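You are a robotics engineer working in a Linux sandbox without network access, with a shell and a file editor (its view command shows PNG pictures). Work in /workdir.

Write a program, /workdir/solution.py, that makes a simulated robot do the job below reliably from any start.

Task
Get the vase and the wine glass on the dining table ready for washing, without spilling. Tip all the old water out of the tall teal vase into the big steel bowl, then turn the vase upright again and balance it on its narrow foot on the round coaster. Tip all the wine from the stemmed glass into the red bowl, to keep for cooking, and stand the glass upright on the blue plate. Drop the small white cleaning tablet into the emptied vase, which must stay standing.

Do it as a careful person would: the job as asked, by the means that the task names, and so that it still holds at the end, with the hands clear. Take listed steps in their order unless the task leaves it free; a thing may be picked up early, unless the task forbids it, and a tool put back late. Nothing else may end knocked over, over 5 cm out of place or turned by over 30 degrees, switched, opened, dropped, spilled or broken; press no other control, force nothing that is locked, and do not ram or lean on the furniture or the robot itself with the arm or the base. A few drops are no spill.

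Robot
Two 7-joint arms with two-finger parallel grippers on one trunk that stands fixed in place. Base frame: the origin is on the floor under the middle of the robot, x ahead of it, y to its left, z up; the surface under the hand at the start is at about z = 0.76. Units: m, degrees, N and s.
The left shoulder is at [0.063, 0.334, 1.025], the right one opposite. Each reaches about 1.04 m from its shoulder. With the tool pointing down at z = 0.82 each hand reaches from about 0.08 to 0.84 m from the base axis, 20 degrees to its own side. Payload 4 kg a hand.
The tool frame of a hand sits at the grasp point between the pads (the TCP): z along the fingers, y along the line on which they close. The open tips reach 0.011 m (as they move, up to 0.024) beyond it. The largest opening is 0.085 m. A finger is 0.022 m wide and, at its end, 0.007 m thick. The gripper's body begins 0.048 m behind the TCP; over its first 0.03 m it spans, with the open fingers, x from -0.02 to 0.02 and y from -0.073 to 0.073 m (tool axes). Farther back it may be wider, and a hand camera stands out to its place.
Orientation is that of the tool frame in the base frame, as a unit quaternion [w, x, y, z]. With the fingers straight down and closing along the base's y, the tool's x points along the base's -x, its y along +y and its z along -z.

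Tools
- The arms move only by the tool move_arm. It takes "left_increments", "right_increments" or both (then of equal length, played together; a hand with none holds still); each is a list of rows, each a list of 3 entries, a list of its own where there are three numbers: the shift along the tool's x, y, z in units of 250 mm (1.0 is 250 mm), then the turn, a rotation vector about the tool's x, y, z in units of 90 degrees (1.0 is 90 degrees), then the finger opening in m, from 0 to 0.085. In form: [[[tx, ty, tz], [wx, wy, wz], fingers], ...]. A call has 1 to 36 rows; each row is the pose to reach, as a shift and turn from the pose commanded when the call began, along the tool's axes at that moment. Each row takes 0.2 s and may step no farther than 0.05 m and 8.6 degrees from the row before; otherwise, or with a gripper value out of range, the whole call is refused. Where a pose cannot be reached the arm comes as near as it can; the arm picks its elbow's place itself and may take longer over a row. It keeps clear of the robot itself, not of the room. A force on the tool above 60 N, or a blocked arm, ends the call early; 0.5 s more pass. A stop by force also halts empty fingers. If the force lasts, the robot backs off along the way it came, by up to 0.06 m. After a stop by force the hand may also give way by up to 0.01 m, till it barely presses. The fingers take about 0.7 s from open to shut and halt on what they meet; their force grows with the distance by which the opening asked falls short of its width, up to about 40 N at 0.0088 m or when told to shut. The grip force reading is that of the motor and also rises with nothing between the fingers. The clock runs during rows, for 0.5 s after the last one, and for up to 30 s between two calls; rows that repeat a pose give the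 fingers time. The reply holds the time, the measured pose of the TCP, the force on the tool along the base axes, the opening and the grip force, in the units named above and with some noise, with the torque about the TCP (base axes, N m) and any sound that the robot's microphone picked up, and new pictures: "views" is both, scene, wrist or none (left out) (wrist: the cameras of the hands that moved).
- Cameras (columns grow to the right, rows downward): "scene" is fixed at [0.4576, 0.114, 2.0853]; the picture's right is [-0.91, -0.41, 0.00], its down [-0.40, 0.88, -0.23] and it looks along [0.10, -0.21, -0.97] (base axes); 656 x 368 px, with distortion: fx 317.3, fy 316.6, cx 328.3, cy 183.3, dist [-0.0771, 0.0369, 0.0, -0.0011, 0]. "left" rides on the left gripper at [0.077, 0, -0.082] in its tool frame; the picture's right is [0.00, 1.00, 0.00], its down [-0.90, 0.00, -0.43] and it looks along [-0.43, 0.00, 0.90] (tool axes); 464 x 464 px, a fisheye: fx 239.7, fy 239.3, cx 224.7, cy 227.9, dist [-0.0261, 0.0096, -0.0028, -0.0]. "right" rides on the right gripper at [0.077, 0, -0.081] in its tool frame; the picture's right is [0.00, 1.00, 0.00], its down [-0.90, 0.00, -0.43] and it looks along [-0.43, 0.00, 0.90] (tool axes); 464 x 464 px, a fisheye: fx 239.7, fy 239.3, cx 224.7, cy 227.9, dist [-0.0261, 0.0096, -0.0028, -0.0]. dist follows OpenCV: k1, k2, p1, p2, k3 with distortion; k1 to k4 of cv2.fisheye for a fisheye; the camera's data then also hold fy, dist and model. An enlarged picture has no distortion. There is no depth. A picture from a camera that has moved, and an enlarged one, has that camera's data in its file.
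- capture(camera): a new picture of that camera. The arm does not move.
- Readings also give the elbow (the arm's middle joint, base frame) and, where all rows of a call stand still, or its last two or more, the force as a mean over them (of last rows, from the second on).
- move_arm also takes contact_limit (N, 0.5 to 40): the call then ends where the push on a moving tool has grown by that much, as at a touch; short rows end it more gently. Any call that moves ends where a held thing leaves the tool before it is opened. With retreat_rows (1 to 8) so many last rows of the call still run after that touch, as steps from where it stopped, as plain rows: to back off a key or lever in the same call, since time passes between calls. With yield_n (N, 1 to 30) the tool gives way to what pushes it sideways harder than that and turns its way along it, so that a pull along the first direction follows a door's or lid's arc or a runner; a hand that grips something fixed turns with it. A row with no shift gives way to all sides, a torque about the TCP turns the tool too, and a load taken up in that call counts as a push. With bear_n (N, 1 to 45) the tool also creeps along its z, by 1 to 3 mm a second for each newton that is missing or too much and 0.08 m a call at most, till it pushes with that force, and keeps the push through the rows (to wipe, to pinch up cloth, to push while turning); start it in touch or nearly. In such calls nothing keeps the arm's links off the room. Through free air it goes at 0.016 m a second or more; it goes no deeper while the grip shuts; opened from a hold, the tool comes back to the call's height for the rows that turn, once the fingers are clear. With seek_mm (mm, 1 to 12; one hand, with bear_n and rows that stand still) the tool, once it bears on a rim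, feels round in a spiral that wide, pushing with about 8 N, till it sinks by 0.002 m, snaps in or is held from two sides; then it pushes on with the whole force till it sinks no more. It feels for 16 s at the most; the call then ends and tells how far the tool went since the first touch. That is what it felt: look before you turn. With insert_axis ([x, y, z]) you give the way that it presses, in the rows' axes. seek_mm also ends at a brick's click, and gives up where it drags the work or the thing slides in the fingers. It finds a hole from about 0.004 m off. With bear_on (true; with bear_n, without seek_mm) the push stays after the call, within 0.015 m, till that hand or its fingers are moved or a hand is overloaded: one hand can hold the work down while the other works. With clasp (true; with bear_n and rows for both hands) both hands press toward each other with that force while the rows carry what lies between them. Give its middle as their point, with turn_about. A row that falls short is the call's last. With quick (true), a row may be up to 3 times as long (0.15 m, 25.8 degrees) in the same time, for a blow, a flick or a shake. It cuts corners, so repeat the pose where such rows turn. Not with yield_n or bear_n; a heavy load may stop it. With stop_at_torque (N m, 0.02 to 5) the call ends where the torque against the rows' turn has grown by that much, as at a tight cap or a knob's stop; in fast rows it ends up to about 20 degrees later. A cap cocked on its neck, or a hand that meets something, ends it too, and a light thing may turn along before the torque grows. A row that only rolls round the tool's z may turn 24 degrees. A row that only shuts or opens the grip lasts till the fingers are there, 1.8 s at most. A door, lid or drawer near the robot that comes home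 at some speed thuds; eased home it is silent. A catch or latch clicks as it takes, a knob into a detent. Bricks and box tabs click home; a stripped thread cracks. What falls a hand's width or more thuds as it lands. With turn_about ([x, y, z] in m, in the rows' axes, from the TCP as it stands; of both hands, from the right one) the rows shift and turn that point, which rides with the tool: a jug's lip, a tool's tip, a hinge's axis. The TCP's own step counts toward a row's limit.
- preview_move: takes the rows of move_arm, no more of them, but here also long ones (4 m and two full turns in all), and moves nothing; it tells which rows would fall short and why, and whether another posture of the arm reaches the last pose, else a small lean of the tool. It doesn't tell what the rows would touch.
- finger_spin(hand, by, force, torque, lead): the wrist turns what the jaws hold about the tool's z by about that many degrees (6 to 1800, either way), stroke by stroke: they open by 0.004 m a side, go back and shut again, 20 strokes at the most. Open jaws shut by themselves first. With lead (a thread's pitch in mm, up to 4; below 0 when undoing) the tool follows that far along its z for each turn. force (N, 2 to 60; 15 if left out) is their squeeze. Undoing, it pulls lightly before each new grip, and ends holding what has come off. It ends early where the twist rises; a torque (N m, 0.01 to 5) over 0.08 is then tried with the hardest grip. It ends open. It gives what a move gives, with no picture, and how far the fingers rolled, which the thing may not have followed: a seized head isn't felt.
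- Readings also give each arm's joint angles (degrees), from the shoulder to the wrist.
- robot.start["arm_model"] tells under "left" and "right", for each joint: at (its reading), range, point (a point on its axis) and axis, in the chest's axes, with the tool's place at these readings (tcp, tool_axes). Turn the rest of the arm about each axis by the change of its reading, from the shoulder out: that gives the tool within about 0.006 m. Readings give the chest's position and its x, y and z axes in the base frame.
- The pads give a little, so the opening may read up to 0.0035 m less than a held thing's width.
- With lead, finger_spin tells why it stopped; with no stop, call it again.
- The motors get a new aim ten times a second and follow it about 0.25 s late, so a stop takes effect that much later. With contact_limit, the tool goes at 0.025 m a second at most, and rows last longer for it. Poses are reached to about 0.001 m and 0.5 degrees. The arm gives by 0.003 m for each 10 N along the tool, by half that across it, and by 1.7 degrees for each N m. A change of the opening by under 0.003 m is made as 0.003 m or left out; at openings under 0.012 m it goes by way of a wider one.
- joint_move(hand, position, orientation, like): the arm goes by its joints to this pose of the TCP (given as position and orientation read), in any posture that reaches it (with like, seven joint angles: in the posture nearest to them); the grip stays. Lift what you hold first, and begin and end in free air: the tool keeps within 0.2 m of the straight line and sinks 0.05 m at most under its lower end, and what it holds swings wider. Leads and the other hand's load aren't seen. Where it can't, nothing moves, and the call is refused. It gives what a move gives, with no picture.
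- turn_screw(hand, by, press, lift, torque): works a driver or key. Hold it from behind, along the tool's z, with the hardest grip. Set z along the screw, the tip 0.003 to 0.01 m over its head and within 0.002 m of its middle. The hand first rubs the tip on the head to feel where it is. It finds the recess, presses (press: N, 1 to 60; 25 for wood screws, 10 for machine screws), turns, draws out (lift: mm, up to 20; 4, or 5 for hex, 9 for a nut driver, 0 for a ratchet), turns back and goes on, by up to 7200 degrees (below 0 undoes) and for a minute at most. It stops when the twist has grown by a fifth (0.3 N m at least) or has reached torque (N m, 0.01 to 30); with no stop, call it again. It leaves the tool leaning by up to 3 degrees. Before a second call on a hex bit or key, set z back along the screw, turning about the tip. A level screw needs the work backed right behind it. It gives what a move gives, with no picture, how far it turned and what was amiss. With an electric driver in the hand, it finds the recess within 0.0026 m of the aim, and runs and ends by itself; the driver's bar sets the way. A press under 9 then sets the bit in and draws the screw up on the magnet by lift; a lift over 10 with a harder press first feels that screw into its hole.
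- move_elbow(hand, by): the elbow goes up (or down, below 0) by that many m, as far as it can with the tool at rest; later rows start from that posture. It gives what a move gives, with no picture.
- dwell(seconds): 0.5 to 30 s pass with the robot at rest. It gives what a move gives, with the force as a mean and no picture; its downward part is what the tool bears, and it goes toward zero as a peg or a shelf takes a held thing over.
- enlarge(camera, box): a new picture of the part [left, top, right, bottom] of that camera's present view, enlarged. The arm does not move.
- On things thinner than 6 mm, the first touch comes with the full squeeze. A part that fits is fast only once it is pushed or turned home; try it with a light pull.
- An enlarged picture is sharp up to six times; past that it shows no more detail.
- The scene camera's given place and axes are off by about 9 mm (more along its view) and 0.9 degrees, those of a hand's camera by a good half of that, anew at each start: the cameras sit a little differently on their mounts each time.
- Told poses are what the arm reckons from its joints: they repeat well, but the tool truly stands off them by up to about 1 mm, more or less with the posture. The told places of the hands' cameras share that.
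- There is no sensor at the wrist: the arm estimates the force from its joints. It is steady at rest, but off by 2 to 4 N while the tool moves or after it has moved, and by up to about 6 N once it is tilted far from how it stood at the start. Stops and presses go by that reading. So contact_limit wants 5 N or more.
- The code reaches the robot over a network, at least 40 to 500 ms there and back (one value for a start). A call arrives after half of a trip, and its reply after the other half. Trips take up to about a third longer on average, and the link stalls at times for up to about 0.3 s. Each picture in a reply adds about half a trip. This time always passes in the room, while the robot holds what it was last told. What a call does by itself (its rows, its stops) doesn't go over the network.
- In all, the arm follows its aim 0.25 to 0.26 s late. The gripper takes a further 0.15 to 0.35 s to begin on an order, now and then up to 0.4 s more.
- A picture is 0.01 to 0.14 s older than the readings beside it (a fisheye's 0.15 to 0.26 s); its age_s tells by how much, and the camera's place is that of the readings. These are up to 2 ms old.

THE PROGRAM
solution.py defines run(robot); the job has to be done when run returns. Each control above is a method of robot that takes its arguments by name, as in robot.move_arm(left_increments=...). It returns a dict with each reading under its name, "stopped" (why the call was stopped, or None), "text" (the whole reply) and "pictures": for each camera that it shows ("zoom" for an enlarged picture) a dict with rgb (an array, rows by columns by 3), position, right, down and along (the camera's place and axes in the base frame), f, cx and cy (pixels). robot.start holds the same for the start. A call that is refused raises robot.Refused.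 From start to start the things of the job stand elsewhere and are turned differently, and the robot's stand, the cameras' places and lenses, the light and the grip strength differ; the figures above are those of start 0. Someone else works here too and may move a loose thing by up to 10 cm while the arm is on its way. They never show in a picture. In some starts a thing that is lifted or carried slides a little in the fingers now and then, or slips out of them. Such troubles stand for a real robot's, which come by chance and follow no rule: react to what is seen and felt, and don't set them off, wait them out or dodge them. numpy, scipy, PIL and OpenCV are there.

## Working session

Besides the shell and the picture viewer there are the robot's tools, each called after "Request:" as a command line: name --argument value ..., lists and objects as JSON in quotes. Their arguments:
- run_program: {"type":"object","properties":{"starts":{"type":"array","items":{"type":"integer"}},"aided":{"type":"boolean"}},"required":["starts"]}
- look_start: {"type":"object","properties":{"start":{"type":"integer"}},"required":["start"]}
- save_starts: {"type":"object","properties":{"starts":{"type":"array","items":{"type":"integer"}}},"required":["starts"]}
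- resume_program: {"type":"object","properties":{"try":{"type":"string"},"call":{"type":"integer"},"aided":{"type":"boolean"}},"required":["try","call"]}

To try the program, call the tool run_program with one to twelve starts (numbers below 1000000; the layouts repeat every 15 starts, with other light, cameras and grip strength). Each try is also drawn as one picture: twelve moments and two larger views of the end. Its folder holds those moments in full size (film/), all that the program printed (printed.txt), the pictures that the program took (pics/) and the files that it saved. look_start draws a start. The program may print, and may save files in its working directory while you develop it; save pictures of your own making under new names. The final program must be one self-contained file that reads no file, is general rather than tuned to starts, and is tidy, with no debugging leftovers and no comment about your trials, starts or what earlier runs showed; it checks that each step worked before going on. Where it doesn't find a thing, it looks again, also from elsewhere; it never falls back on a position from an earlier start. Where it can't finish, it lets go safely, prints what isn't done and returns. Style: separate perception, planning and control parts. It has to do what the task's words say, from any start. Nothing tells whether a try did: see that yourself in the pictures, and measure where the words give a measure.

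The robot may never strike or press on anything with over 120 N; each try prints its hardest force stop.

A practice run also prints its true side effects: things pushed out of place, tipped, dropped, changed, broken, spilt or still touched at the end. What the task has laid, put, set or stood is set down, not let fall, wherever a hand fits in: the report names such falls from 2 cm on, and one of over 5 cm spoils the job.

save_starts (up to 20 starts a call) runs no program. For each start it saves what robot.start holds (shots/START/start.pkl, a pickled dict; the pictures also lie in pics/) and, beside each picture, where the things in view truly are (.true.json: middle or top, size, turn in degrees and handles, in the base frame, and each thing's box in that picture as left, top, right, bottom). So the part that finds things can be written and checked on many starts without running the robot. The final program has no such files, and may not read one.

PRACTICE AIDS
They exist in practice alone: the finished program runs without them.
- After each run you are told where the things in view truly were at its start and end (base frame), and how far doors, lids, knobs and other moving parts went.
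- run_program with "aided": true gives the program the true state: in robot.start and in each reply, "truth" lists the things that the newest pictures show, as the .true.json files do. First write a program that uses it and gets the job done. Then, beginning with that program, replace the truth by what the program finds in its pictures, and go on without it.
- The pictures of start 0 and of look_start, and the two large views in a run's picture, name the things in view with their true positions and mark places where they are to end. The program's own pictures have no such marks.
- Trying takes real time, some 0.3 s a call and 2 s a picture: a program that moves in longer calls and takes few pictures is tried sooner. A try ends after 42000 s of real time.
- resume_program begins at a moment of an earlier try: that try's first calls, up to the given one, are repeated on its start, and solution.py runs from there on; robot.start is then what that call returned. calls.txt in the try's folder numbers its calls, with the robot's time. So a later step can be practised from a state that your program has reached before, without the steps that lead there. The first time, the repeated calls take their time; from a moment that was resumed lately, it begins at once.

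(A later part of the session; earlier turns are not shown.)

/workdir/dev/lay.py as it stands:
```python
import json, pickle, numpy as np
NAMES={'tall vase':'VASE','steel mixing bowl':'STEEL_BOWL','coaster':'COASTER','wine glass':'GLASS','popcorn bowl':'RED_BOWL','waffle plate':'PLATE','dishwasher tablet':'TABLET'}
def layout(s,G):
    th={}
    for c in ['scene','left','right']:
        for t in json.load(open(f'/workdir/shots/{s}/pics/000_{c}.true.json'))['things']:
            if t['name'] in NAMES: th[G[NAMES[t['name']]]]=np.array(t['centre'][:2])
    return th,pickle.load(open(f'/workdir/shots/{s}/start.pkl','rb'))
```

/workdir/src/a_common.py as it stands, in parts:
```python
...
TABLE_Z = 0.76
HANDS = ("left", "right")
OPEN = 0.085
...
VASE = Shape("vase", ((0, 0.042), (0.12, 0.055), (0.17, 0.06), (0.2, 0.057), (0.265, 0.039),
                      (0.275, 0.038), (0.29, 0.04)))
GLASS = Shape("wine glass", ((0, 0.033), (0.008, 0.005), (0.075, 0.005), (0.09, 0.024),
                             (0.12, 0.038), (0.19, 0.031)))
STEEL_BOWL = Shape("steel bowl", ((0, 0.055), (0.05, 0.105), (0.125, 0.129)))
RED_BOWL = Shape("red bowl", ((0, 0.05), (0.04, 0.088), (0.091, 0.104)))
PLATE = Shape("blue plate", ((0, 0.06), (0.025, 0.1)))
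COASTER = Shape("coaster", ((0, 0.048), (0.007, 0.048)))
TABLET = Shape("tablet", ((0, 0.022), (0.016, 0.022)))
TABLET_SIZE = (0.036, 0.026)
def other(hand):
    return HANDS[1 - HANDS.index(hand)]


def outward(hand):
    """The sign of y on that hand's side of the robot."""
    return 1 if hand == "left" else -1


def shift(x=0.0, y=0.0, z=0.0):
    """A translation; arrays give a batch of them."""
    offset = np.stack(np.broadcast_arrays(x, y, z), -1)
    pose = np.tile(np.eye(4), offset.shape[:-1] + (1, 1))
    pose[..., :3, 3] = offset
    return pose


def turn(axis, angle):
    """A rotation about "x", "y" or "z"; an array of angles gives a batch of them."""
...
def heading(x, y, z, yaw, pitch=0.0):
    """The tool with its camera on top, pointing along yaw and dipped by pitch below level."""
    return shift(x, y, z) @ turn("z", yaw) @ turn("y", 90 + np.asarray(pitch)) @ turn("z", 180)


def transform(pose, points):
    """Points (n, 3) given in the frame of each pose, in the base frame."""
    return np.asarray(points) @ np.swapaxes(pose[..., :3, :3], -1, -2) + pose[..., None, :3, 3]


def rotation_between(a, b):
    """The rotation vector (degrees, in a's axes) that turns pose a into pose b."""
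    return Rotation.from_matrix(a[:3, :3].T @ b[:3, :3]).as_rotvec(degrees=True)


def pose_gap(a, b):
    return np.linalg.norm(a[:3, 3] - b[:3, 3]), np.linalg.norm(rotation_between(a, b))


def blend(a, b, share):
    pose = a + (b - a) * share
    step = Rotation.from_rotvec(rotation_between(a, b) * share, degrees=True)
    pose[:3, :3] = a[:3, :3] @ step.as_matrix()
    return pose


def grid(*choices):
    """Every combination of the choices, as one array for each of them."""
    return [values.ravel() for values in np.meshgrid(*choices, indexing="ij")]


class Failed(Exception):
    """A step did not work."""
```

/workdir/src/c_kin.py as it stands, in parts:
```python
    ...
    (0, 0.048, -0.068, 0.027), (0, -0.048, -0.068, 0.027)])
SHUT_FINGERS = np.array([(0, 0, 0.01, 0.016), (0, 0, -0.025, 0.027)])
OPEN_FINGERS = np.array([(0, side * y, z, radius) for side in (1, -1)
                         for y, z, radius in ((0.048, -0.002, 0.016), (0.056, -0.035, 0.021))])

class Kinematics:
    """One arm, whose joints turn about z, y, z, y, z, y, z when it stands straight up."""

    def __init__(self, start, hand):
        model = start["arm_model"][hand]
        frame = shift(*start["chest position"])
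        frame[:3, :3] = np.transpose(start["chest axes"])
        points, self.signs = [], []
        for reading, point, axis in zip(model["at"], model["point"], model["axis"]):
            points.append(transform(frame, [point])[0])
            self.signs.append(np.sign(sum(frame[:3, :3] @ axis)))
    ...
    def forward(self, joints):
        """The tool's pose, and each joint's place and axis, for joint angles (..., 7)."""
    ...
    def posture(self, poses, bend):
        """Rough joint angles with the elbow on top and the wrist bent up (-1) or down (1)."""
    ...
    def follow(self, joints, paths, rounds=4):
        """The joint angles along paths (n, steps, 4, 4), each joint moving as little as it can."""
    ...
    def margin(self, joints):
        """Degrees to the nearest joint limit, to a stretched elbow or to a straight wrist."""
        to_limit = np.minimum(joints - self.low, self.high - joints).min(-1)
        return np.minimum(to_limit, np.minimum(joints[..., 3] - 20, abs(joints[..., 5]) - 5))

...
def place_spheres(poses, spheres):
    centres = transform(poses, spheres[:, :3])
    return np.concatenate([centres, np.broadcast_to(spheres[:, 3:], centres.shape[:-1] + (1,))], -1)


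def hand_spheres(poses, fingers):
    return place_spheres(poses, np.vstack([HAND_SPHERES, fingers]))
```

```bash
cd /workdir && cat > src/d_plan.py <<'EOF'

# Upright cylinders (x, y, radius, top): the table, the robot's mast, and the borders of the
# working area, beyond which chairs and other things stand.
SURROUNDINGS = [(0.7, 0, 5.0, TABLE_Z), (-0.08, 0, 0.05, 2.0),
                (5.96, 0, 5.0, 1.05), (0.8, 1.64, 1.0, 1.0), (0.8, -1.82, 1.0, 1.0)]
STANDOFF = 0.085
BACK_OFF = 0.065
TRAVEL_Z = TABLE_Z + 0.44
SUPPORT_HEIGHT = 0.06
FINGER_HALF_WIDTH = 0.011


@dataclass(frozen=True)
class Chore:
    """How a vessel is held and emptied, and where it ends."""
    vessel: Shape
    bowl: Shape
    stand: Shape
    stand_floor: float
    grip_height: float
    grip_depth: float
    pitches: tuple
    full_tilt: float
    two_handed: bool


WATER = Chore(VASE, STEEL_BOWL, COASTER, stand_floor=0.007, grip_height=0.274, grip_depth=0.002,
              pitches=(0,), full_tilt=120, two_handed=True)
WINE = Chore(GLASS, RED_BOWL, PLATE, stand_floor=0.006, grip_height=0.121, grip_depth=0.0,
             pitches=(0, 14), full_tilt=125, two_handed=False)


@dataclass
class Hold:
    """A hand on a vessel. The vessel's frame sits under its foot, with x up along its axis."""
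    hand: str
    chore: Chore
    pitch: float

    @property
    def tool(self):
        """The tool's pose in the vessel's frame."""
        return shift(self.chore.grip_height, 0, self.chore.grip_depth) @ turn("y", -self.pitch)

    @property
    def load(self):
        """Spheres in the tool frame that cover the vessel."""
        return place_spheres(np.linalg.inv(self.tool), vessel_spheres(self.chore.vessel))


@dataclass
class Pour:
    """A vessel's poses at a series of tilts, and the hands' poses in the vessel's frame."""
    tilts: np.ndarray
    vessel: np.ndarray
    tools: dict
    merit: float

    def paths(self, first, last):
        """The hands' paths from one tilt to another."""
        i, j = (np.argmin(abs(self.tilts - tilt)) for tilt in (first, last))
        steps = np.arange(i, j + 1) if i <= j else np.arange(i, j - 1, -1)
        return {hand: self.vessel[steps] @ tool for hand, tool in self.tools.items()}


def vessel_spheres(shape):
    """Rings of points on a vessel's wall, in its own frame."""
    height, angle = grid(np.linspace(0, shape.height, 6), np.radians(np.arange(0, 360, 45)))
    radius = shape.radius(height)
    return np.column_stack([height, radius * np.cos(angle), radius * np.sin(angle),
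                            np.full(len(height), 0.004)])


def offsets(spheres, cylinders):
    """How far each sphere's centre is outside each cylinder's wall, and above its top."""
    beside = np.linalg.norm(spheres[..., None, :2] - cylinders[:, :2], axis=-1) - cylinders[:, 2]
    return beside, spheres[..., None, 2] - cylinders[:, 3]


def clearance(spheres, cylinders):
    beside, above = offsets(spheres, cylinders)
    distance = np.where((beside > 0) & (above > 0), np.hypot(beside, above), np.maximum(beside, above))
    return (distance - spheres[..., None, 3]).min((-1, -2))


def rise_needed(spheres, cylinders, gap):
    """How far the spheres must be raised together to pass over the cylinders by that gap."""
    beside, above = offsets(spheres, cylinders)
    room = (spheres[..., None, 3] + gap) ** 2 - np.maximum(beside, 0) ** 2
    return np.where(room > 0, np.sqrt(abs(room)) - above, -np.inf).max((-1, -2))


def separation(a, b):
    distance = np.linalg.norm(a[..., :, None, :3] - b[..., None, :, :3], axis=-1)
    return (distance - a[..., :, None, 3] - b[..., None, :, 3]).min((-1, -2))


def merit(joint_margin, free_space, arms_apart=1.0):
    """Above 0 where a motion is possible; about 1 where it is comfortable in every respect."""
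    terms = np.broadcast_arrays((joint_margin - 3) / 17, free_space / 0.04, (arms_apart - 0.01) / 0.05)
    return np.tanh(np.min(terms, 0) * 1.5) + 0.05 * np.tanh(np.array(terms) / 2).mean(0) - 0.05


def straight(start, goal):
    distance, angle = pose_gap(start, goal)
    steps = 2 + int(max(distance / 0.03, angle / 10))
    return np.array([blend(start, goal, share) for share in np.linspace(0, 1, steps)])


def at_height(pose, z):
    return shift(0, 0, z - pose[..., 2, 3]) @ pose


def rest_pose(hand):
    """Where a hand waits: out of the other's way, with a clear view of the table."""
    return heading(0.42, 0.45 * outward(hand) - 0.04, TABLE_Z + 0.53, -25 * outward(hand), 52)


class Planner:
    """Chooses poses and paths from the places of the things and the arms' joint angles."""

    def __init__(self, start, places, joints):
        self.arms = {hand: Kinematics(start, hand) for hand in HANDS}
        self.places = places
        self.joints = joints

    def obstacles(self, without=None):
        things = [(*place, shape.widest, TABLE_Z + shape.height + 0.004)
                  for shape, place in self.places.items() if shape is not without]
        pedestals = [(*arm.shoulder[:2], 0.05, arm.shoulder[2]) for arm in self.arms.values()]
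        return np.array(things + pedestals + SURROUNDINGS)

    def rate(self, hand, track, cylinders, fingers=OPEN_FINGERS, idle=None):
        """The merit of each of a batch of joint tracks, beside the idle arm at these angles."""
        arm = self.arms[hand]
        spheres = arm.spheres(track, fingers)
        apart = 1.0
        if idle is not None:
            apart = separation(spheres, self.arms[other(hand)].spheres(idle, OPEN_FINGERS)).min(-1)
        return merit(arm.margin(track).min(-1), clearance(spheres, cylinders).min(-1), apart)

    def rate_poses(self, hand, poses, without, bend=-1, fingers=OPEN_FINGERS):
        return self.rate(hand, self.arms[hand].posture(poses, bend), self.obstacles(without), fingers)

    def transit(self, hand, start, goal, hold=None, without=None):
        """Up, round the shoulder as low as the things allow, and down; a load stays upright."""
        shoulder = shift(*self.arms[hand].shoulder)
        wrists = [np.linalg.inv(shoulder) @ pose @ shift(z=-WRIST_BACK) for pose in (start, goal)]
        swings = [np.degrees(np.arctan2(wrist[1, 3], wrist[0, 3])) for wrist in wrists]
        local = [turn("z", -swing) @ wrist for swing, wrist in zip(swings, wrists)]
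        arc = np.array([shoulder @ turn("z", np.interp(share, (0, 1), swings)) @ blend(*local, share)
                        for share in np.linspace(0, 1, 25)]) @ shift(z=WRIST_BACK)
        arc = at_height(arc, max(start[2, 3], goal[2, 3]))
        spheres = hand_spheres(arc, np.vstack([OPEN_FINGERS, hold.load]) if hold else OPEN_FINGERS)
        cylinders = self.obstacles(hold.chore.vessel if hold else without)
        arc = shift(z=max(0, rise_needed(spheres, cylinders, 0.025).max())) @ arc
        return np.concatenate([straight(start, arc[0]), arc, straight(arc[-1], goal)])

    def side_poses(self, hold, place, floor, stand_back):
        """Tool poses on the vessel standing at a place, best first, with their merits."""
        poses = heading(*place, TABLE_Z + floor, np.arange(-140, 141, 5)) @ hold.tool
        back = poses @ shift(z=-stand_back)
        stages = np.stack([poses, back, at_height(poses, TRAVEL_Z), at_height(back, TRAVEL_Z)], 1)
        merits = self.rate_poses(hold.hand, stages, hold.chore.vessel)
        order = np.argsort(-merits)
        return poses[order], merits[order]

    def grasp(self, hold, floor=0.0):
        poses, merits = self.side_poses(hold, self.places[hold.chore.vessel], floor, STANDOFF)
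        return poses[0], merits[0]

    def choose_hold(self, chore, emptied):
        """The hand and the slant of the grip that suit all the steps which are still to come."""
        def worth(hold):
            place = self.places[chore.stand]
            merits = [self.grasp(hold)[1], self.side_poses(hold, place, chore.stand_floor, BACK_OFF)[1][0]]
            if not emptied:
                merits.append(self.pour(hold).merit)
            return min(merits) + 0.1 * sum(merits)
        return max((Hold(hand, chore, pitch) for hand in HANDS for pitch in chore.pitches), key=worth)

    def set_down(self, hold, start, place, floor, hover):
        """The pose in which to let go of the vessel, and the path to a little above it."""
        options = []
        for pose in self.side_poses(hold, place, floor, BACK_OFF)[0][:8]:
            path = self.transit(hold.hand, start, shift(z=hover) @ pose, hold)
            whole = np.concatenate([path, [pose, pose @ shift(z=-BACK_OFF)]])
            track = self.arms[hold.hand].follow(self.joints(hold.hand), whole[None], rounds=2)
            worth = min(self.rate(hold.hand, track[:, -2:], self.obstacles(hold.chore.vessel))[0],
                        merit(self.arms[hold.hand].margin(track).min() + 8, 1.0))
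            options.append((worth, pose, path))
        return max(options, key=lambda option: option[0])[1:]

    def pour_poses(self, hold, tilts, yaw, side, short, skew):
        """The vessel tipping sideways over the bowl, as low as it can, and the hands on it.

        One hand turns the vessel about its lip. A heavy vessel turns about the other hand's shut
        fingers instead, which lie across under its body and bear most of its weight.
        """
        chore, vessel = hold.chore, hold.chore.vessel
        tools = {hold.hand: hold.tool @ shift(np.zeros_like(side))}
        pivot_height, pivot_out = vessel.height, vessel.rim
        if chore.two_handed:
            pivot_height, pivot_out = SUPPORT_HEIGHT, vessel.radius(SUPPORT_HEIGHT) + FINGER_HALF_WIDTH
            tools[other(hold.hand)] = (shift(pivot_height, side * pivot_out) @ turn("y", 180 - skew)
                                       @ turn("z", -90 * side) @ shift(z=-0.002))
        pivot = (heading(*self.places[chore.bowl], 0, yaw)
                 @ shift(y=-side * (vessel.height - pivot_height + short)))
        poses = (pivot[:, None] @ turn("z", side[:, None] * tilts)
                 @ shift(-pivot_height, -side * pivot_out)[:, None])
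        spheres = [place_spheres(poses, vessel_spheres(vessel))]
        for hand, tool in tools.items():
            fingers = OPEN_FINGERS if hand == hold.hand else SHUT_FINGERS
            spheres.append(hand_spheres(poses @ tool[:, None], fingers))
        heights = rise_needed(np.concatenate(spheres, -2), self.obstacles(vessel), 0.022)
        return poses, heights, tools

    def pour(self, hold):
        """The way of pouring that is lowest over the bowl and easiest on the arms."""
        chore = hold.chore
        short = np.array([0.2, 0.35]) * chore.bowl.rim
        options = grid(np.arange(-120, 121, 10), (1, -1), short, (-12, 0, 12) if chore.two_handed else (0,))
        tilts = np.linspace(0, chore.full_tilt, 7)
        poses, heights, tools = self.pour_poses(hold, tilts, *options)
        poses = shift(z=heights) @ poses
        margins, bodies = [], []
        for hand, tool in tools.items():
            arm, paths = self.arms[hand], poses @ tool[:, None]
            track = arm.follow(arm.posture(paths[:, 0], -1), paths)
            margins.append(arm.margin(track).min(1))
            bodies.append(arm.spheres(track, SHUT_FINGERS))
        apart = separation(*bodies).min(1) if chore.two_handed else 1.0
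        fall = transform(poses[:, -3:], [(chore.vessel.height, 0, 0)])[..., 0, 2].mean(1) - TABLE_Z
        merits = merit(np.min(margins, 0), 1.0, apart)
        merits = np.where(merits > 0, merits * np.exp(-3 * (fall - chore.bowl.height - 0.08) - options[2]), merits)
        best = np.argmax(merits)
        tilts = np.linspace(0, chore.full_tilt, 61)
        poses, heights, tools = self.pour_poses(hold, tilts, *(values[[best]] for values in options))
        heights = ndimage.gaussian_filter1d(ndimage.maximum_filter1d(heights[0], 5), 2.5, mode="nearest")
        return Pour(tilts, shift(z=heights) @ poses[0], {hand: tool[0] for hand, tool in tools.items()},
                    merits[best])

    def tablet_grasp(self, tablet_yaw):
        """The hand, its pose on the tablet, and the tablet's width between the pads."""
        quarter, pitch = grid(np.arange(4), (90, 75, 60, 45))
        tips = 0.004 + FINGER_HALF_WIDTH * np.cos(np.radians(pitch))
        poses = heading(*self.places[TABLET], TABLE_Z + tips, tablet_yaw + 90 * quarter, pitch) @ shift(z=-0.023)
        stages = np.stack([poses, poses @ shift(z=-0.05), at_height(poses, TRAVEL_Z - 0.05)], 1)
        options = []
        for hand in HANDS:
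            merits = np.minimum(self.rate_poses(hand, stages, TABLET, 1, np.zeros((0, 4))), self.tablet_drop(hand)[1])
            merits *= np.where(merits > 0, 1 - (90 - pitch) / 200 - 0.08 * (quarter % 2), 1)
            best = np.argmax(merits)
            options.append((merits[best], hand, poses[best], TABLET_SIZE[1 - quarter[best] % 2]))
        return max(options, key=lambda option: option[0])

    def tablet_drop(self, hand):
        """The pose with the fingertips just over the vase's mouth, and its merit."""
        yaw, pitch = grid(np.arange(-90, 91, 15), (90, 80))
        mouth = TABLE_Z + WATER.stand_floor + VASE.height
        poses = heading(*self.places[VASE], mouth + 0.01, yaw, pitch) @ shift(z=-0.023)
        merits = self.rate_poses(hand, np.stack([poses, shift(z=0.06) @ poses], 1), VASE, 1, SHUT_FINGERS)
        best = np.argmax(merits - (90 - pitch) / 200 - abs(yaw) / 2000)
        return poses[best], merits[best]

EOF
cat > /tmp/t.py <<'EOF'
import sys,time; sys.path.insert(0,'/workdir/dev')
for f in ('a_common','c_kin','d_plan'): exec(open(f'/workdir/src/{f}.py').read())
from lay import layout
import json
np.set_printoptions(precision=2,suppress=True,linewidth=170)
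yw=lambda T: round(np.degrees(np.arctan2(T[1,2]+T[1,0],T[0,2]+T[0,0])))
for s in range(15):
    th,st=layout(s,globals()); t0=time.time()
    P=Planner(st,th,None); out=f'{s:2d} '
    for ch in (WATER,WINE):
        h=P.choose_hold(ch,False); g,m=P.grasp(h); po=P.pour(h); pl,ms=P.side_poses(h,th[ch.stand],.007,BACK_OFF)
        lip=(po.vessel@shift(ch.vessel.height))[:,2,3]-ch.vessel.rim
        out+=f'{h.hand[0]} p{h.pitch:2d} g{yw(g):4d} {m:.2f} pour{yw(po.vessel[0]):4d} {po.merit:.2f} {lip[[0,40,45,52]]} put{yw(pl[0]):4d} {ms[0]:.2f} | '
        th[ch.vessel]=th[ch.stand]
    ty=[t for t in json.load(open(f'/workdir/shots/{s}/pics/000_scene.true.json'))['things'] if 'tablet' in t['name']][0]['yaw']
    m,h,T,w=P.tablet_grasp(ty)
    print(out,f'{h[0]} {m:.2f} yaw {yw(T)} pitch {np.degrees(np.arcsin(-T[2,2])):.0f} w {w} {time.time()-t0:.1f}s')
EOF
python3 /tmp/t.py
```

```text
 0 r p 0 g 100 0.93 pour  80 0.65 [1.09 0.97 0.96 0.96] put  85 0.75 | r p14 g  60 0.94 pour  20 0.93 [1.04 0.93 0.92 0.91] put  35 0.95 |  l 0.93 yaw 107 pitch 90 w 0.026 0.8s
 1 r p 0 g  15 0.98 pour 100 0.53 [1.04 1.   0.99 0.99] put  95 0.92 | r p14 g  50 0.95 pour -20 0.93 [1.04 0.93 0.92 0.91] put  35 0.96 |  l 0.80 yaw 115 pitch 90 w 0.036 0.7s
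 2 l p 0 g  10 0.96 pour -90 0.09 [1.22 1.07 1.04 0.98] put-110 0.94 | r p14 g  50 0.39 pour  30 0.93 [1.04 0.93 0.92 0.91] put  25 0.73 |  l 0.53 yaw -38 pitch 45 w 0.036 0.7s
 3 l p 0 g -50 0.98 pour -90 0.61 [1.05 0.97 0.96 0.96] put  10 0.91 | r p14 g  50 0.72 pour -30 0.94 [1.04 0.93 0.92 0.91] put  35 0.92 |  l 0.67 yaw 1 pitch 75 w 0.026 0.8s
 4 r p 0 g  -5 0.97 pour  70 0.63 [1.05 0.97 0.96 0.96] put -25 0.93 | r p14 g  55 0.95 pour  40 0.93 [1.04 0.93 0.92 0.91] put  30 0.87 |  r 0.29 yaw 50 pitch 60 w 0.036 0.8s
 5 r p 0 g   5 0.99 pour  80 0.62 [1.09 0.96 0.96 0.96] put -30 0.86 | r p14 g  55 0.44 pour  40 0.93 [1.04 0.93 0.92 0.91] put  30 0.76 |  r 0.79 yaw 61 pitch 75 w 0.026 0.7s
 6 r p 0 g 110 0.97 pour  80 0.39 [1.05 0.96 0.96 0.96] put -20 0.95 | r p14 g -40 0.86 pour  50 0.93 [1.04 0.93 0.92 0.91] put -65 0.89 |  l 0.55 yaw -48 pitch 90 w 0.026 0.8s
 7 r p 0 g  20 0.99 pour  80 0.64 [1.09 0.96 0.96 0.96] put  85 0.76 | r p14 g  65 0.79 pour  40 0.93 [1.04 0.93 0.92 0.91] put  40 0.79 |  l 0.86 yaw -20 pitch 75 w 0.026 0.7s
 8 r p 0 g   5 0.99 pour  70 0.58 [1.09 0.97 0.96 0.96] put  -5 0.97 | l p 0 g -40 0.96 pour -60 0.74 [1.04 0.94 0.92 0.9 ] put -50 0.75 |  l 0.40 yaw -49 pitch 60 w 0.026 0.7s
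 9 r p 0 g  15 0.98 pour  80 0.61 [1.05 0.97 0.96 0.96] put  90 0.84 | l p 0 g -10 0.94 pour -50 0.95 [1.04 0.94 0.92 0.9 ] put -45 0.87 |  l 0.93 yaw 47 pitch 90 w 0.026 0.8s
10 r p 0 g  15 0.98 pour  70 0.38 [1.05 0.99 0.98 0.97] put  85 0.81 | r p14 g  60 0.97 pour  20 0.94 [1.04 0.94 0.92 0.91] put  40 0.93 |  l 0.92 yaw -119 pitch 90 w 0.026 0.7s
11 r p 0 g -10 0.88 pour  80 0.22 [1.05 0.96 0.96 0.96] put  50 0.98 | r p14 g  60 0.79 pour  40 0.93 [1.04 0.93 0.92 0.91] put -80 0.86 |  l -1.00 yaw -3 pitch 60 w 0.026 0.7s
12 r p 0 g 115 0.86 pour  80 0.66 [1.2  1.03 0.99 0.96] put 100 0.50 | r p14 g  75 0.84 pour -40 0.93 [1.04 0.93 0.92 0.91] put  50 0.82 |  l 0.72 yaw -72 pitch 45 w 0.026 0.7s
13 r p 0 g  15 0.95 pour  80 0.54 [1.09 0.96 0.96 0.96] put -15 0.90 | r p14 g  65 0.87 pour  30 0.93 [1.04 0.93 0.92 0.91] put  35 0.95 |  l 0.87 yaw 40 pitch 75 w 0.026 0.7s
14 r p 0 g  15 0.99 pour  80 0.64 [1.09 0.96 0.96 0.96] put -20 0.89 | r p14 g  65 0.86 pour  40 0.93 [1.04 0.93 0.92 0.91] put -70 0.75 |  r 0.77 yaw 34 pitch 75 w 0.036 0.7s
```

```bash
cd /workdir && cat > /tmp/t2.py <<'EOF'
import sys,time; sys.path.insert(0,'/workdir/dev')
for f in ('a_common','c_kin','d_plan'): exec(open(f'/workdir/src/{f}.py').read())
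from lay import layout
np.set_printoptions(precision=2,suppress=True,linewidth=170)
yw=lambda T: round(np.degrees(np.arctan2(T[1,2]+T[1,0],T[0,2]+T[0,0])))
for s in (2,11,6):
    th,st=layout(s,globals()); P=Planner(st,th,None); ch=WATER
    for hand in HANDS:
        h=Hold(hand,ch,0); g,m=P.grasp(h); po=P.pour(h); pl,ms=P.side_poses(h,th[ch.stand],.007,BACK_OFF)
        print(s,f'{h.hand[0]} g{yw(g):4d} {m:.2f} pour{yw(po.vessel[0]):4d} {po.merit:.2f} put{yw(pl[0]):4d} {ms[0]:.2f}',P.arms[hand].posture(pl[0],-1).round())
        for k,p in po.paths(0,120).items():
            a=P.arms[k]; tr=a.follow(a.posture(p[0],-1),p[None])[0]; print('   ',k,tr[0].round(),tr[45].round(),tr[-1].round())
EOF
python3 /tmp/t2.py
```

```text
2 l g  10 0.96 pour -90 0.09 put-110 0.94 [ 26.  43.   0. 114.  85. -88. -22.]
    left [ 30.  17.   0. 108.  72. -66. -51.] [  17.   60.   -0.   60.   81.  -75. -148.] [  16.   68.   -2.   60.   81.  -76. -170.]
    right [-21.  45.   0. 112. 109. -98.  69.] [ -14.   47.   10.  112.  107. -104.  -17.] [ -12.   44.   13.  112.  106. -106.  -50.]
2 r g  -5 0.96 pour  80 0.59 put  90 0.12 [-24.  38.  -0. 137. 113. -92.  -4.]
    right [-16.  25.   0. 133.  96. -92. -22.] [ -12.   59.    1.   79.   92.  -93. -131.] [ -12.   61.    2.   79.   91.  -93. -160.]
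    left [  18.   74.    0.   93.   79. -100.   77.] [ 14.  58.  -8. 112.  71. -80.  -7.] [ 12.  40. -10. 111.  77. -69. -56.]
11 l g  10 0.88 pour -80 0.20 put -70 0.98 [ 30.  57.   0.  75.  51. -56. -35.]
    left [ 17.  16.   0. 110.  73. -68. -51.] [   6.   61.   -0.   64.   81.  -77. -144.] [   5.   67.   -2.   63.   81.  -77. -169.]
    right [ -6.  52.   0.  90. 103. -99.  54.] [  -2.   57.    6.   90.  100. -103.  -31.] [  -1.   51.    8.   91.   99. -105.  -66.]
11 r g -10 0.88 pour  80 0.22 put  50 0.98 [-21.  45.  -0. 107.  73. -81. -26.]
    right [  9.  36.   0. 123.  72. -83. -20.] [   1.   65.   -1.   64.   84.  -81. -140.] [   0.   67.   -2.   64.   84.  -81. -169.]
    left [  0.  73.   0.  85.  99. -94.  68.] [  3.  62.   4.  90.  97. -97. -27.] [  3.  51.   5.  91.  96. -99. -67.]
6 l g -65 0.08 pour -80 0.33 put -80 0.98 [ 13.  45.   0. 109.  70. -80. -24.]
    left [ 22.  15.   0. 111.  70. -65. -49.] [   8.   56.   -0.   66.   80.  -75. -146.] [   7.   66.   -2.   67.   79.  -75. -166.]
    right [  -9.   51.    0.   93.  105. -101.   56.] [  -4.   52.    7.   93.  102. -105.  -33.] [  -3.   50.    9.   93.  101. -107.  -64.]
6 r g 110 0.97 pour  80 0.39 put -20 0.95 [ 63.  43.  -0. 113. -83. -87.  23.]
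    right [  5.  35.   0. 126.  75. -85. -18.] [  -2.   63.   -0.   69.   85.  -83. -138.] [  -2.   65.   -1.   68.   85.  -83. -166.]
    left [  3.  72.   0.  88.  97. -92.  71.] [  5.  61.   3.  93.  95. -95. -25.] [  5.  50.   4.  94.  94. -96. -66.]
```

```bash
cd /workdir && python3 - <<'EOF'
s=open('src/d_plan.py').read()
s=s.replace("TRAVEL_Z = TABLE_Z + 0.44","TRAVEL_Z = TABLE_Z + 0.42\nCEILING_Z = 1.64")
s=s.replace("""        back = poses @ shift(z=-stand_back)
        stages = np.stack([poses, back, at_height(poses, TRAVEL_Z), at_height(back, TRAVEL_Z)], 1)
""","""        back = poses @ shift(z=-stand_back)
        stages = np.stack([poses, back, shift(z=0.12) @ poses, shift(z=0.06) @ back], 1)
""")
s=s.replace('''    def transit(self''','''    def above(self, hand, pose, bend):
        """Joint angles, well within their limits, that put the hand high over a pose."""
        arm = self.arms[hand]
        raised = at_height(pose, max(pose[2, 3], TRAVEL_Z))
        joints = arm.posture(raised, bend)
        if arm.margin(joints) > 5:
            joints = arm.follow(joints, raised[None, None])[0, 0]
        joints[3] = max(joints[3], 25)
        joints[5] = bend * max(abs(joints[5]), 15)
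        return np.clip(joints, arm.low + 5, arm.high - 5)

    def joint_route(self, hand, goal):
        """Postures to pass through to the goal, clear of the things and of the other arm."""
        arm, start = self.arms[hand], self.joints(hand)
        swing, lean, elbow = grid((0, -20, 20), (0, -10, -20, -30, 10), (0, 15, 30, -15))
        detours = np.zeros((len(lean), 7))
        detours[:, [0, 1, 3]] = np.column_stack([swing, lean, elbow])
        shares = np.linspace(0, 1, 21)[1:-1, None]
        tracks = start + (goal - start) * shares + detours[:, None] * (1 - abs(2 * shares - 1))
        spheres = arm.spheres(tracks, OPEN_FINGERS)
        idle = self.arms[other(hand)].spheres(self.joints(other(hand)), OPEN_FINGERS)
        room = np.min([clearance(spheres, self.obstacles()), separation(spheres, idle),
                       CEILING_Z + 0.05 - (spheres[..., 2] + spheres[..., 3]).max(-1)], (0, 2))
        middles = (start + goal) / 2 + detours
        room[(middles[:, 3] > arm.high[3] - 5) | (middles[:, 3] < 20)] = -1
        best = np.argmax(np.minimum(room, 0.05) - 1e-4 * abs(detours).sum(1))
        return [middles[best], goal] if detours[best].any() else [goal]

    def transit(self''')
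a=s.index("    def tablet_grasp")
s=s[:a]+'''    def tablet_grasp(self, tablet_yaw):
        """The hand, its pose on the tablet, and the tablet's width between the pads."""
        quarter, pitch = grid(np.arange(4), (90, 80, 70, 60, 50))
        tips = TABLE_Z + 0.003 + FINGER_HALF_WIDTH * np.cos(np.radians(pitch))
        poses = heading(*self.places[TABLET], tips, tablet_yaw + 90 * quarter, pitch) @ shift(z=-TIP_REACH)
        stages = np.stack([poses, poses @ shift(z=-0.05), shift(z=0.1) @ poses], 1)
        options = []
        for hand in HANDS:
            merits = self.rate_poses(hand, stages, TABLET, 1, NO_FINGERS)
            merits *= np.where(merits > 0, 1 - (90 - pitch) / 200 - 0.08 * (quarter % 2), 1)
            best = np.argmax(merits)
            options.append((min(merits[best], self.tablet_drop(hand)[1]),
                            hand, poses[best], TABLET_SIZE[1 - quarter[best] % 2]))
        return max(options, key=lambda option: option[0])

    def tablet_drop(self, hand):
        """The pose with the fingertips just over the vase's mouth, and its merit."""
        yaw, pitch = grid(np.arange(-90, 91, 15), (90, 75, 60, 45, 30))
        mouth = TABLE_Z + WATER.stand_floor + VASE.height
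        tips = mouth + 0.01 + 0.015 * np.cos(np.radians(pitch))
        poses = heading(*self.places[VASE], tips, yaw, pitch) @ shift(z=0.004 - TIP_REACH)
        merits = self.rate_poses(hand, np.stack([poses, shift(z=0.06) @ poses], 1), None, 1, NO_FINGERS)
        best = np.argmax(merits - (90 - pitch) / 300 - abs(yaw) / 2000)
        return poses[best], merits[best]

'''
s=s.replace("FINGER_HALF_WIDTH = 0.011\n","FINGER_HALF_WIDTH = 0.011\nTIP_REACH = 0.023\n")
open('src/d_plan.py','w').write(s)
s=open('src/c_kin.py').read()
s=s.replace("SHUT_FINGERS =","NO_FINGERS = np.zeros((0, 4))\nSHUT_FINGERS =")
s=s.replace("""        to_limit = np.minimum(joints - self.low, self.high - joints).min(-1)
""","""        to_limit = (np.minimum(joints - self.low, self.high - joints) + ELBOW_RELIEF).min(-1)
""")
s=s.replace("\n\nclass Kinematics","# Degrees that the last joint gains at its limit because the elbow then swings along.\nELBOW_RELIEF = np.array([0, 0, 0, 0, 0, 0, 7])\n\n\nclass Kinematics")
open('src/c_kin.py','w').write(s)
EOF
cat > src/e_rig.py <<'EOF'

# ======================================================================================
# Control
# ======================================================================================

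# Speeds as (metres, degrees) per row.
FREE = (0.035, 7.0)
CARRY = (0.02, 4.0)
CAREFUL = (0.008, 2.0)
FEEL = (0.002, 1.0)
MAX_ROWS = 36


class Lost(Failed):
    """The held thing has left the fingers."""


class Rig:
    """The robot's calls in terms of poses, and its latest readings."""

    def __init__(self, robot):
        self.robot = robot
        self.readings = robot.start
        self.fingers = {hand: OPEN for hand in HANDS}

    def read(self, hand, name):
        return np.array(self.readings[f"{hand}_{name}"])

    def joints(self, hand):
        return self.read(hand, "joint angles")

    def pose(self, hand):
        pose = shift(*self.read(hand, "position"))
        pose[:3, :3] = Rotation.from_quat(np.roll(self.read(hand, "orientation"), -1)).as_matrix()
        return pose

    def call(self, name, **arguments):
        """Makes a call that moves or waits, and returns why it was stopped, if it was."""
        try:
            self.readings = getattr(self.robot, name)(**arguments)
        except self.robot.Refused as refusal:
            raise Failed(f"{name} was refused: {refusal}") from refusal
        stopped = self.readings["stopped"]
        if stopped and "left the tool" in stopped:
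            raise Lost(stopped)
        return stopped

    def wait(self, seconds):
        self.call("dwell", seconds=seconds)

    def send(self, steps, **options):
        """Plays rows; steps holds each hand's poses relative to its present aim."""
        for hand, poses in steps.items():
            options[f"{hand}_increments"] = [
                [(pose[:3, 3] / 0.25).tolist(), (rotation_between(np.eye(4), pose) / 90).tolist(),
                 self.fingers[hand]] for pose in poses]
        return self.call("move_arm", **options)

    def follow(self, paths, speed):
        """Moves one hand, or both in step, along paths that begin where the hands are."""
        gaps = [[pose_gap(a, b) for a, b in zip(path, path[1:])] for path in paths.values()]
        clock = np.append(0, np.cumsum((np.array(gaps) / speed).max((0, 2)) + 1e-6))

        def pose_at(path, moment):
            index = min(np.interp(moment, clock, np.arange(len(clock))), len(clock) - 1 - 1e-9)
            return blend(path[int(index)], path[int(index) + 1], index % 1)

        marks = np.linspace(0, clock[-1], 2 + int(clock[-1] / (MAX_ROWS - 4)))
        for begin, end in zip(marks, marks[1:]):
            count = np.arange(1, np.ceil(end - begin) + 4)
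            paces = np.minimum(np.minimum(count, count[::-1]), 4)
            moments = begin + (end - begin) * np.cumsum(paces) / paces.sum()
            stopped = self.send({hand: np.linalg.inv(pose_at(path, begin)) @ [pose_at(path, m) for m in moments]
                                 for hand, path in paths.items()})
            if stopped:
                raise Failed(stopped)
            for hand, path in paths.items():
                distance, angle = pose_gap(self.pose(hand), pose_at(path, end))
                if distance > 0.015 or angle > 5:
                    raise Failed(f"the {hand} hand fell short by {distance:.3f} m and {angle:.0f} degrees")

    def move(self, hand, goal, speed):
        self.follow({hand: straight(self.pose(hand), goal)}, speed)

    def lower_to_touch(self, hand, depth):
        """Lowers the hand slowly until it pushes on something; tells whether it did."""
        pose = self.pose(hand)
        depths = np.minimum(np.arange(1, np.ceil(depth / FEEL[0]) + 1) * FEEL[0], depth)
        return bool(self.send({hand: np.linalg.inv(pose) @ shift(z=-depths) @ pose}, contact_limit=6))

    def grip(self, hand, opening):
        """Sets the fingers, waits until they rest, and returns their opening."""
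        self.fingers[hand] = opening
        self.send({hand: [np.eye(4)] * 3})
        return float(self.read(hand, "opening"))

    def swing(self, hand, arm, joints, splits=2):
        """Goes to a posture by the joints, in halves if the robot finds the swing too wide."""
        pose = arm.forward(joints)[0]
        orientation = np.roll(Rotation.from_matrix(pose[:3, :3]).as_quat(), 1)
        try:
            stopped = self.call("joint_move", hand=hand, position=pose[:3, 3].tolist(),
                                orientation=orientation.tolist(), like=joints.tolist())
        except Failed:
            if not splits:
                raise
            self.swing(hand, arm, (self.joints(hand) + joints) / 2, splits - 1)
            self.swing(hand, arm, joints, splits - 1)
        else:
            if stopped:
                raise Failed(stopped)

EOF
cat > dev/e5.py <<'EOF'
import os
NAMES={'tall vase':VASE,'steel mixing bowl':STEEL_BOWL,'coaster':COASTER,'wine glass':GLASS,'popcorn bowl':RED_BOWL,'waffle plate':PLATE,'dishwasher tablet':TABLET}
def run(robot):
    np.set_printoptions(precision=3,suppress=True,linewidth=200)
    rig=Rig(robot); TT=lambda: {NAMES[t['name']]:t for t in rig.readings['truth'] if t['name'] in NAMES}
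    places={k:np.array(t['centre'][:2]) for k,t in TT().items()}
    P=Planner(robot.start,places,rig.joints)
    def travel(h,pose,bend):
        if rig.pose(h)[2,3]<TRAVEL_Z-.02: rig.move(h,P.arms[h].forward(P.above(h,rig.pose(h),np.sign(rig.joints(h)[5])))[0],FREE)
        for q in P.joint_route(h,P.above(h,pose,bend)): rig.swing(h,P.arms[h],q); print('swing',rig.readings['time'],q.round(),rig.joints(h))
        rig.move(h,pose,FREE)
    hold=P.choose_hold(WATER,False); h=hold.hand; o=other(h)
    def sh(tag,shape=VASE):
        t=TT().get(shape); T=rig.pose(h); R=T[:3,:3]
        print(tag,rig.readings['time'],t and ('tilt',t['tilt'],np.round(R.T@(np.array(t['centre'])-T[:3,3])*1000).tolist()),'op',rig.read(h,'opening'),'Fz',rig.read(h,'force')[2],'Tq',(R.T@rig.read(h,'wrist_torque')).round(2),'helpF',rig.read(o,'force'),'J',rig.joints(h)[[2,6]])
    travel(o,rest_pose(o),1)
    g,m=P.grasp(hold); print(h,m)
    travel(h,g@shift(z=-STANDOFF),-1); rig.move(h,g,CAREFUL); print(rig.grip(h,0.0)); sh('grip')
    rig.move(h,shift(z=.015)@g,CAREFUL); sh('lift')
    po=P.pour(hold)
    rig.follow({h:P.transit(h,rig.pose(h),po.paths(0,0)[h][0],hold)},CARRY); rig.move(h,po.paths(0,0)[h][0],CAREFUL); sh('there')
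    places[VASE]=po.vessel[0][:2,3]
    s=po.paths(0,0)[o][0]
    travel(o,s@shift(-.03,0,-.09),-1); rig.move(o,s@shift(-.012),CARRY); rig.wait(.5); sh('near')
    for gap in (.008,.005,.003,.001,-.001,-.003,-.001):
        rig.move(o,s@shift(-gap),CAREFUL); rig.wait(.5); sh(f'gap{gap}')
    robot.capture(camera=o); robot.capture(camera=h)
    for a,b in ((0,20),(20,40),(40,60),(60,76),(76,90),(90,104),(104,116)):
        rig.follow(po.paths(a,b),CARRY if b<80 else CAREFUL); sh(b)
        if b==90: robot.capture(camera=o); robot.capture(camera=h)
    rig.wait(3); sh('wait'); robot.capture(camera=h)
    rig.follow(po.paths(116,60),CARRY); sh('60')
    rig.follow(po.paths(60,0),CARRY); sh('0')
    rig.move(o,s@shift(-.02),CAREFUL); sh('free'); rig.move(o,s@shift(-.03,0,-.09),CARRY); travel(o,rest_pose(o),1)
    pose,path=P.set_down(hold,rig.pose(h),places[COASTER],.007,.02)
    rig.follow({h:path},CARRY); rig.move(h,path[-1],CAREFUL); sh('hover')
    print(rig.lower_to_touch(h,.03),rig.readings['stopped'],rig.pose(h)[:3,3]-pose[:3,3]); sh('down')
    rig.grip(h,OPEN); sh('open'); rig.move(h,rig.pose(h)@shift(z=-BACK_OFF),CAREFUL); sh('out')
EOF
cat src/a_common.py src/c_kin.py src/d_plan.py src/e_rig.py dev/e5.py > solution.py; python3 /tmp/t.py | cut -c1-200 | sed -n '3p;5p;9p;12p'
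```

```text
 2 r p 0 g -10 0.96 pour  80 0.72 [1.09 0.97 0.96 0.96] put  95 0.65 | r p14 g  70 0.94 pour -60 0.93 [1.04 0.93 0.92 0.91] put  40 0.96 |  l 0.88 yaw 52 pitch 90 w 0.026 0.7s
 4 r p 0 g  -5 0.97 pour  70 0.70 [1.05 0.97 0.96 0.96] put -25 0.94 | r p14 g  65 0.97 pour  40 0.93 [1.04 0.93 0.92 0.91] put  40 0.97 |  l 0.98 yaw -40 pitch 90 w 0.026 0.8s
 8 r p 0 g   5 0.99 pour  80 0.74 [1.09 0.96 0.96 0.96] put  -5 0.97 | r p14 g -70 0.95 pour  50 0.93 [1.04 0.93 0.92 0.91] put -85 0.97 |  r 0.54 yaw -49 pitch 60 w 0.026 0.8s
11 r p 0 g -10 0.89 pour  80 0.62 [1.05 0.96 0.96 0.96] put  50 0.98 | r p14 g -55 0.96 pour  40 0.93 [1.04 0.93 0.92 0.91] put  40 0.97 |  l 0.87 yaw -3 pitch 70 w 0.026 0.7s
```

Request:
run_program --starts '[25]' --aided true

```text
start 25: the program crashed; ended at 42 s after 13 calls; force stops 0; side effects: tall vase is still touched; picture: runs/007_start25/film.png
truly, at the start (base frame, m): tall vase middle [0.649, 0.267, 0.905], turned 19.0 degrees; steel mixing bowl middle [0.805, -0.063, 0.822], turned 92.0 degrees; coaster middle [0.416, -0.062, 0.763], turned -146.0 degrees; wine glass middle [0.625, -0.216, 0.855], turned -177.0 degrees; popcorn bowl middle [0.826, -0.413, 0.806], turned 94.0 degrees; waffle plate middle [0.517, -0.423, 0.773], turned 123.0 degrees; dishwasher tablet middle [0.465, 0.221, 0.768], turned -119.0 degrees
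truly, at the end (base frame, m): tall vase middle [0.477, -0.001, 0.983], turned 29.0 degrees; steel mixing bowl middle [0.805, -0.063, 0.822], turned 92.0 degrees; coaster middle [0.416, -0.062, 0.763], turned -146.0 degrees; wine glass middle [0.625, -0.216, 0.855], turned -177.0 degrees; popcorn bowl middle [0.826, -0.413, 0.806], turned 94.0 degrees; waffle plate middle [0.517, -0.423, 0.773], turned 123.0 degrees; dishwasher tablet middle [0.465, 0.221, 0.768], turned -119.0 degrees
])
Refused: it found no way there; nothing moved

The above exception was the direct cause of the following exception:

Traceback (most recent call last):
  File "solution.py", line 624, in swing
    stopped = self.call("joint_move", hand=hand, position=pose[:3, 3].tolist(),
  File "solution.py", line 564, in call
    raise Failed(f"{name} was refused: {refusal}") from refusal
<run_path>.Failed: joint_move was refused: it found no way there; nothing moved

During handling of the above exception, another exception occurred:

Traceback (most recent call last):
  File "solution.py", line 562, in call
    self.readings = getattr(self.robot, name)(**arguments)
                    ~~~~~~~~~~~~~~~~~~~~~~~~~^^^^^^^^^^^^^
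Refused: it found no way there; nothing moved

The above exception was the direct cause of the following exception:

Traceback (most recent call last):
  File "solution.py", line 658, in run
    travel(o,s@shift(-.03,0,-.09),-1); rig.move(o,s@shift(-.012),CARRY); rig.wait(.5); sh('near')
    ~~~~~~^^^^^^^^^^^^^^^^^^^^^^^^^^^
  File "solution.py", line 644, in travel
    for q in P.joint_route(h,P.above(h,pose,bend)): rig.swing(h,P.arms[h],q); print('swing',rig.readings['time'],q.round(),rig.joints(h))
                                                    ~~~~~~~~~^^^^^^^^^^^^^^^
  File "solution.py", line 630, in swing
    self.swing(hand, arm, joints, splits - 1)
    ~~~~~~~~~~^^^^^^^^^^^^^^^^^^^^^^^^^^^^^^^
  File "solution.py", line 629, in swing
    self.swing(hand, arm, (self.joints(hand) + joints) / 2, splits - 1)
    ~~~~~~~~~~^^^^^^^^^^^^^^^^^^^^^^^^^^^^^^^^^^^^^^^^^^^^^^^^^^^^^^^^^
  File "solution.py", line 624, in swing
    stopped = self.call("joint_move", hand=hand, position=pose[:3, 3].tolist(),
  File "solution.py", line 564, in call
    raise Failed(f"{name} was refused: {refusal}") from refusal
<run_path>.Failed: joint_move was refused: it found no way there; nothing moved
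```

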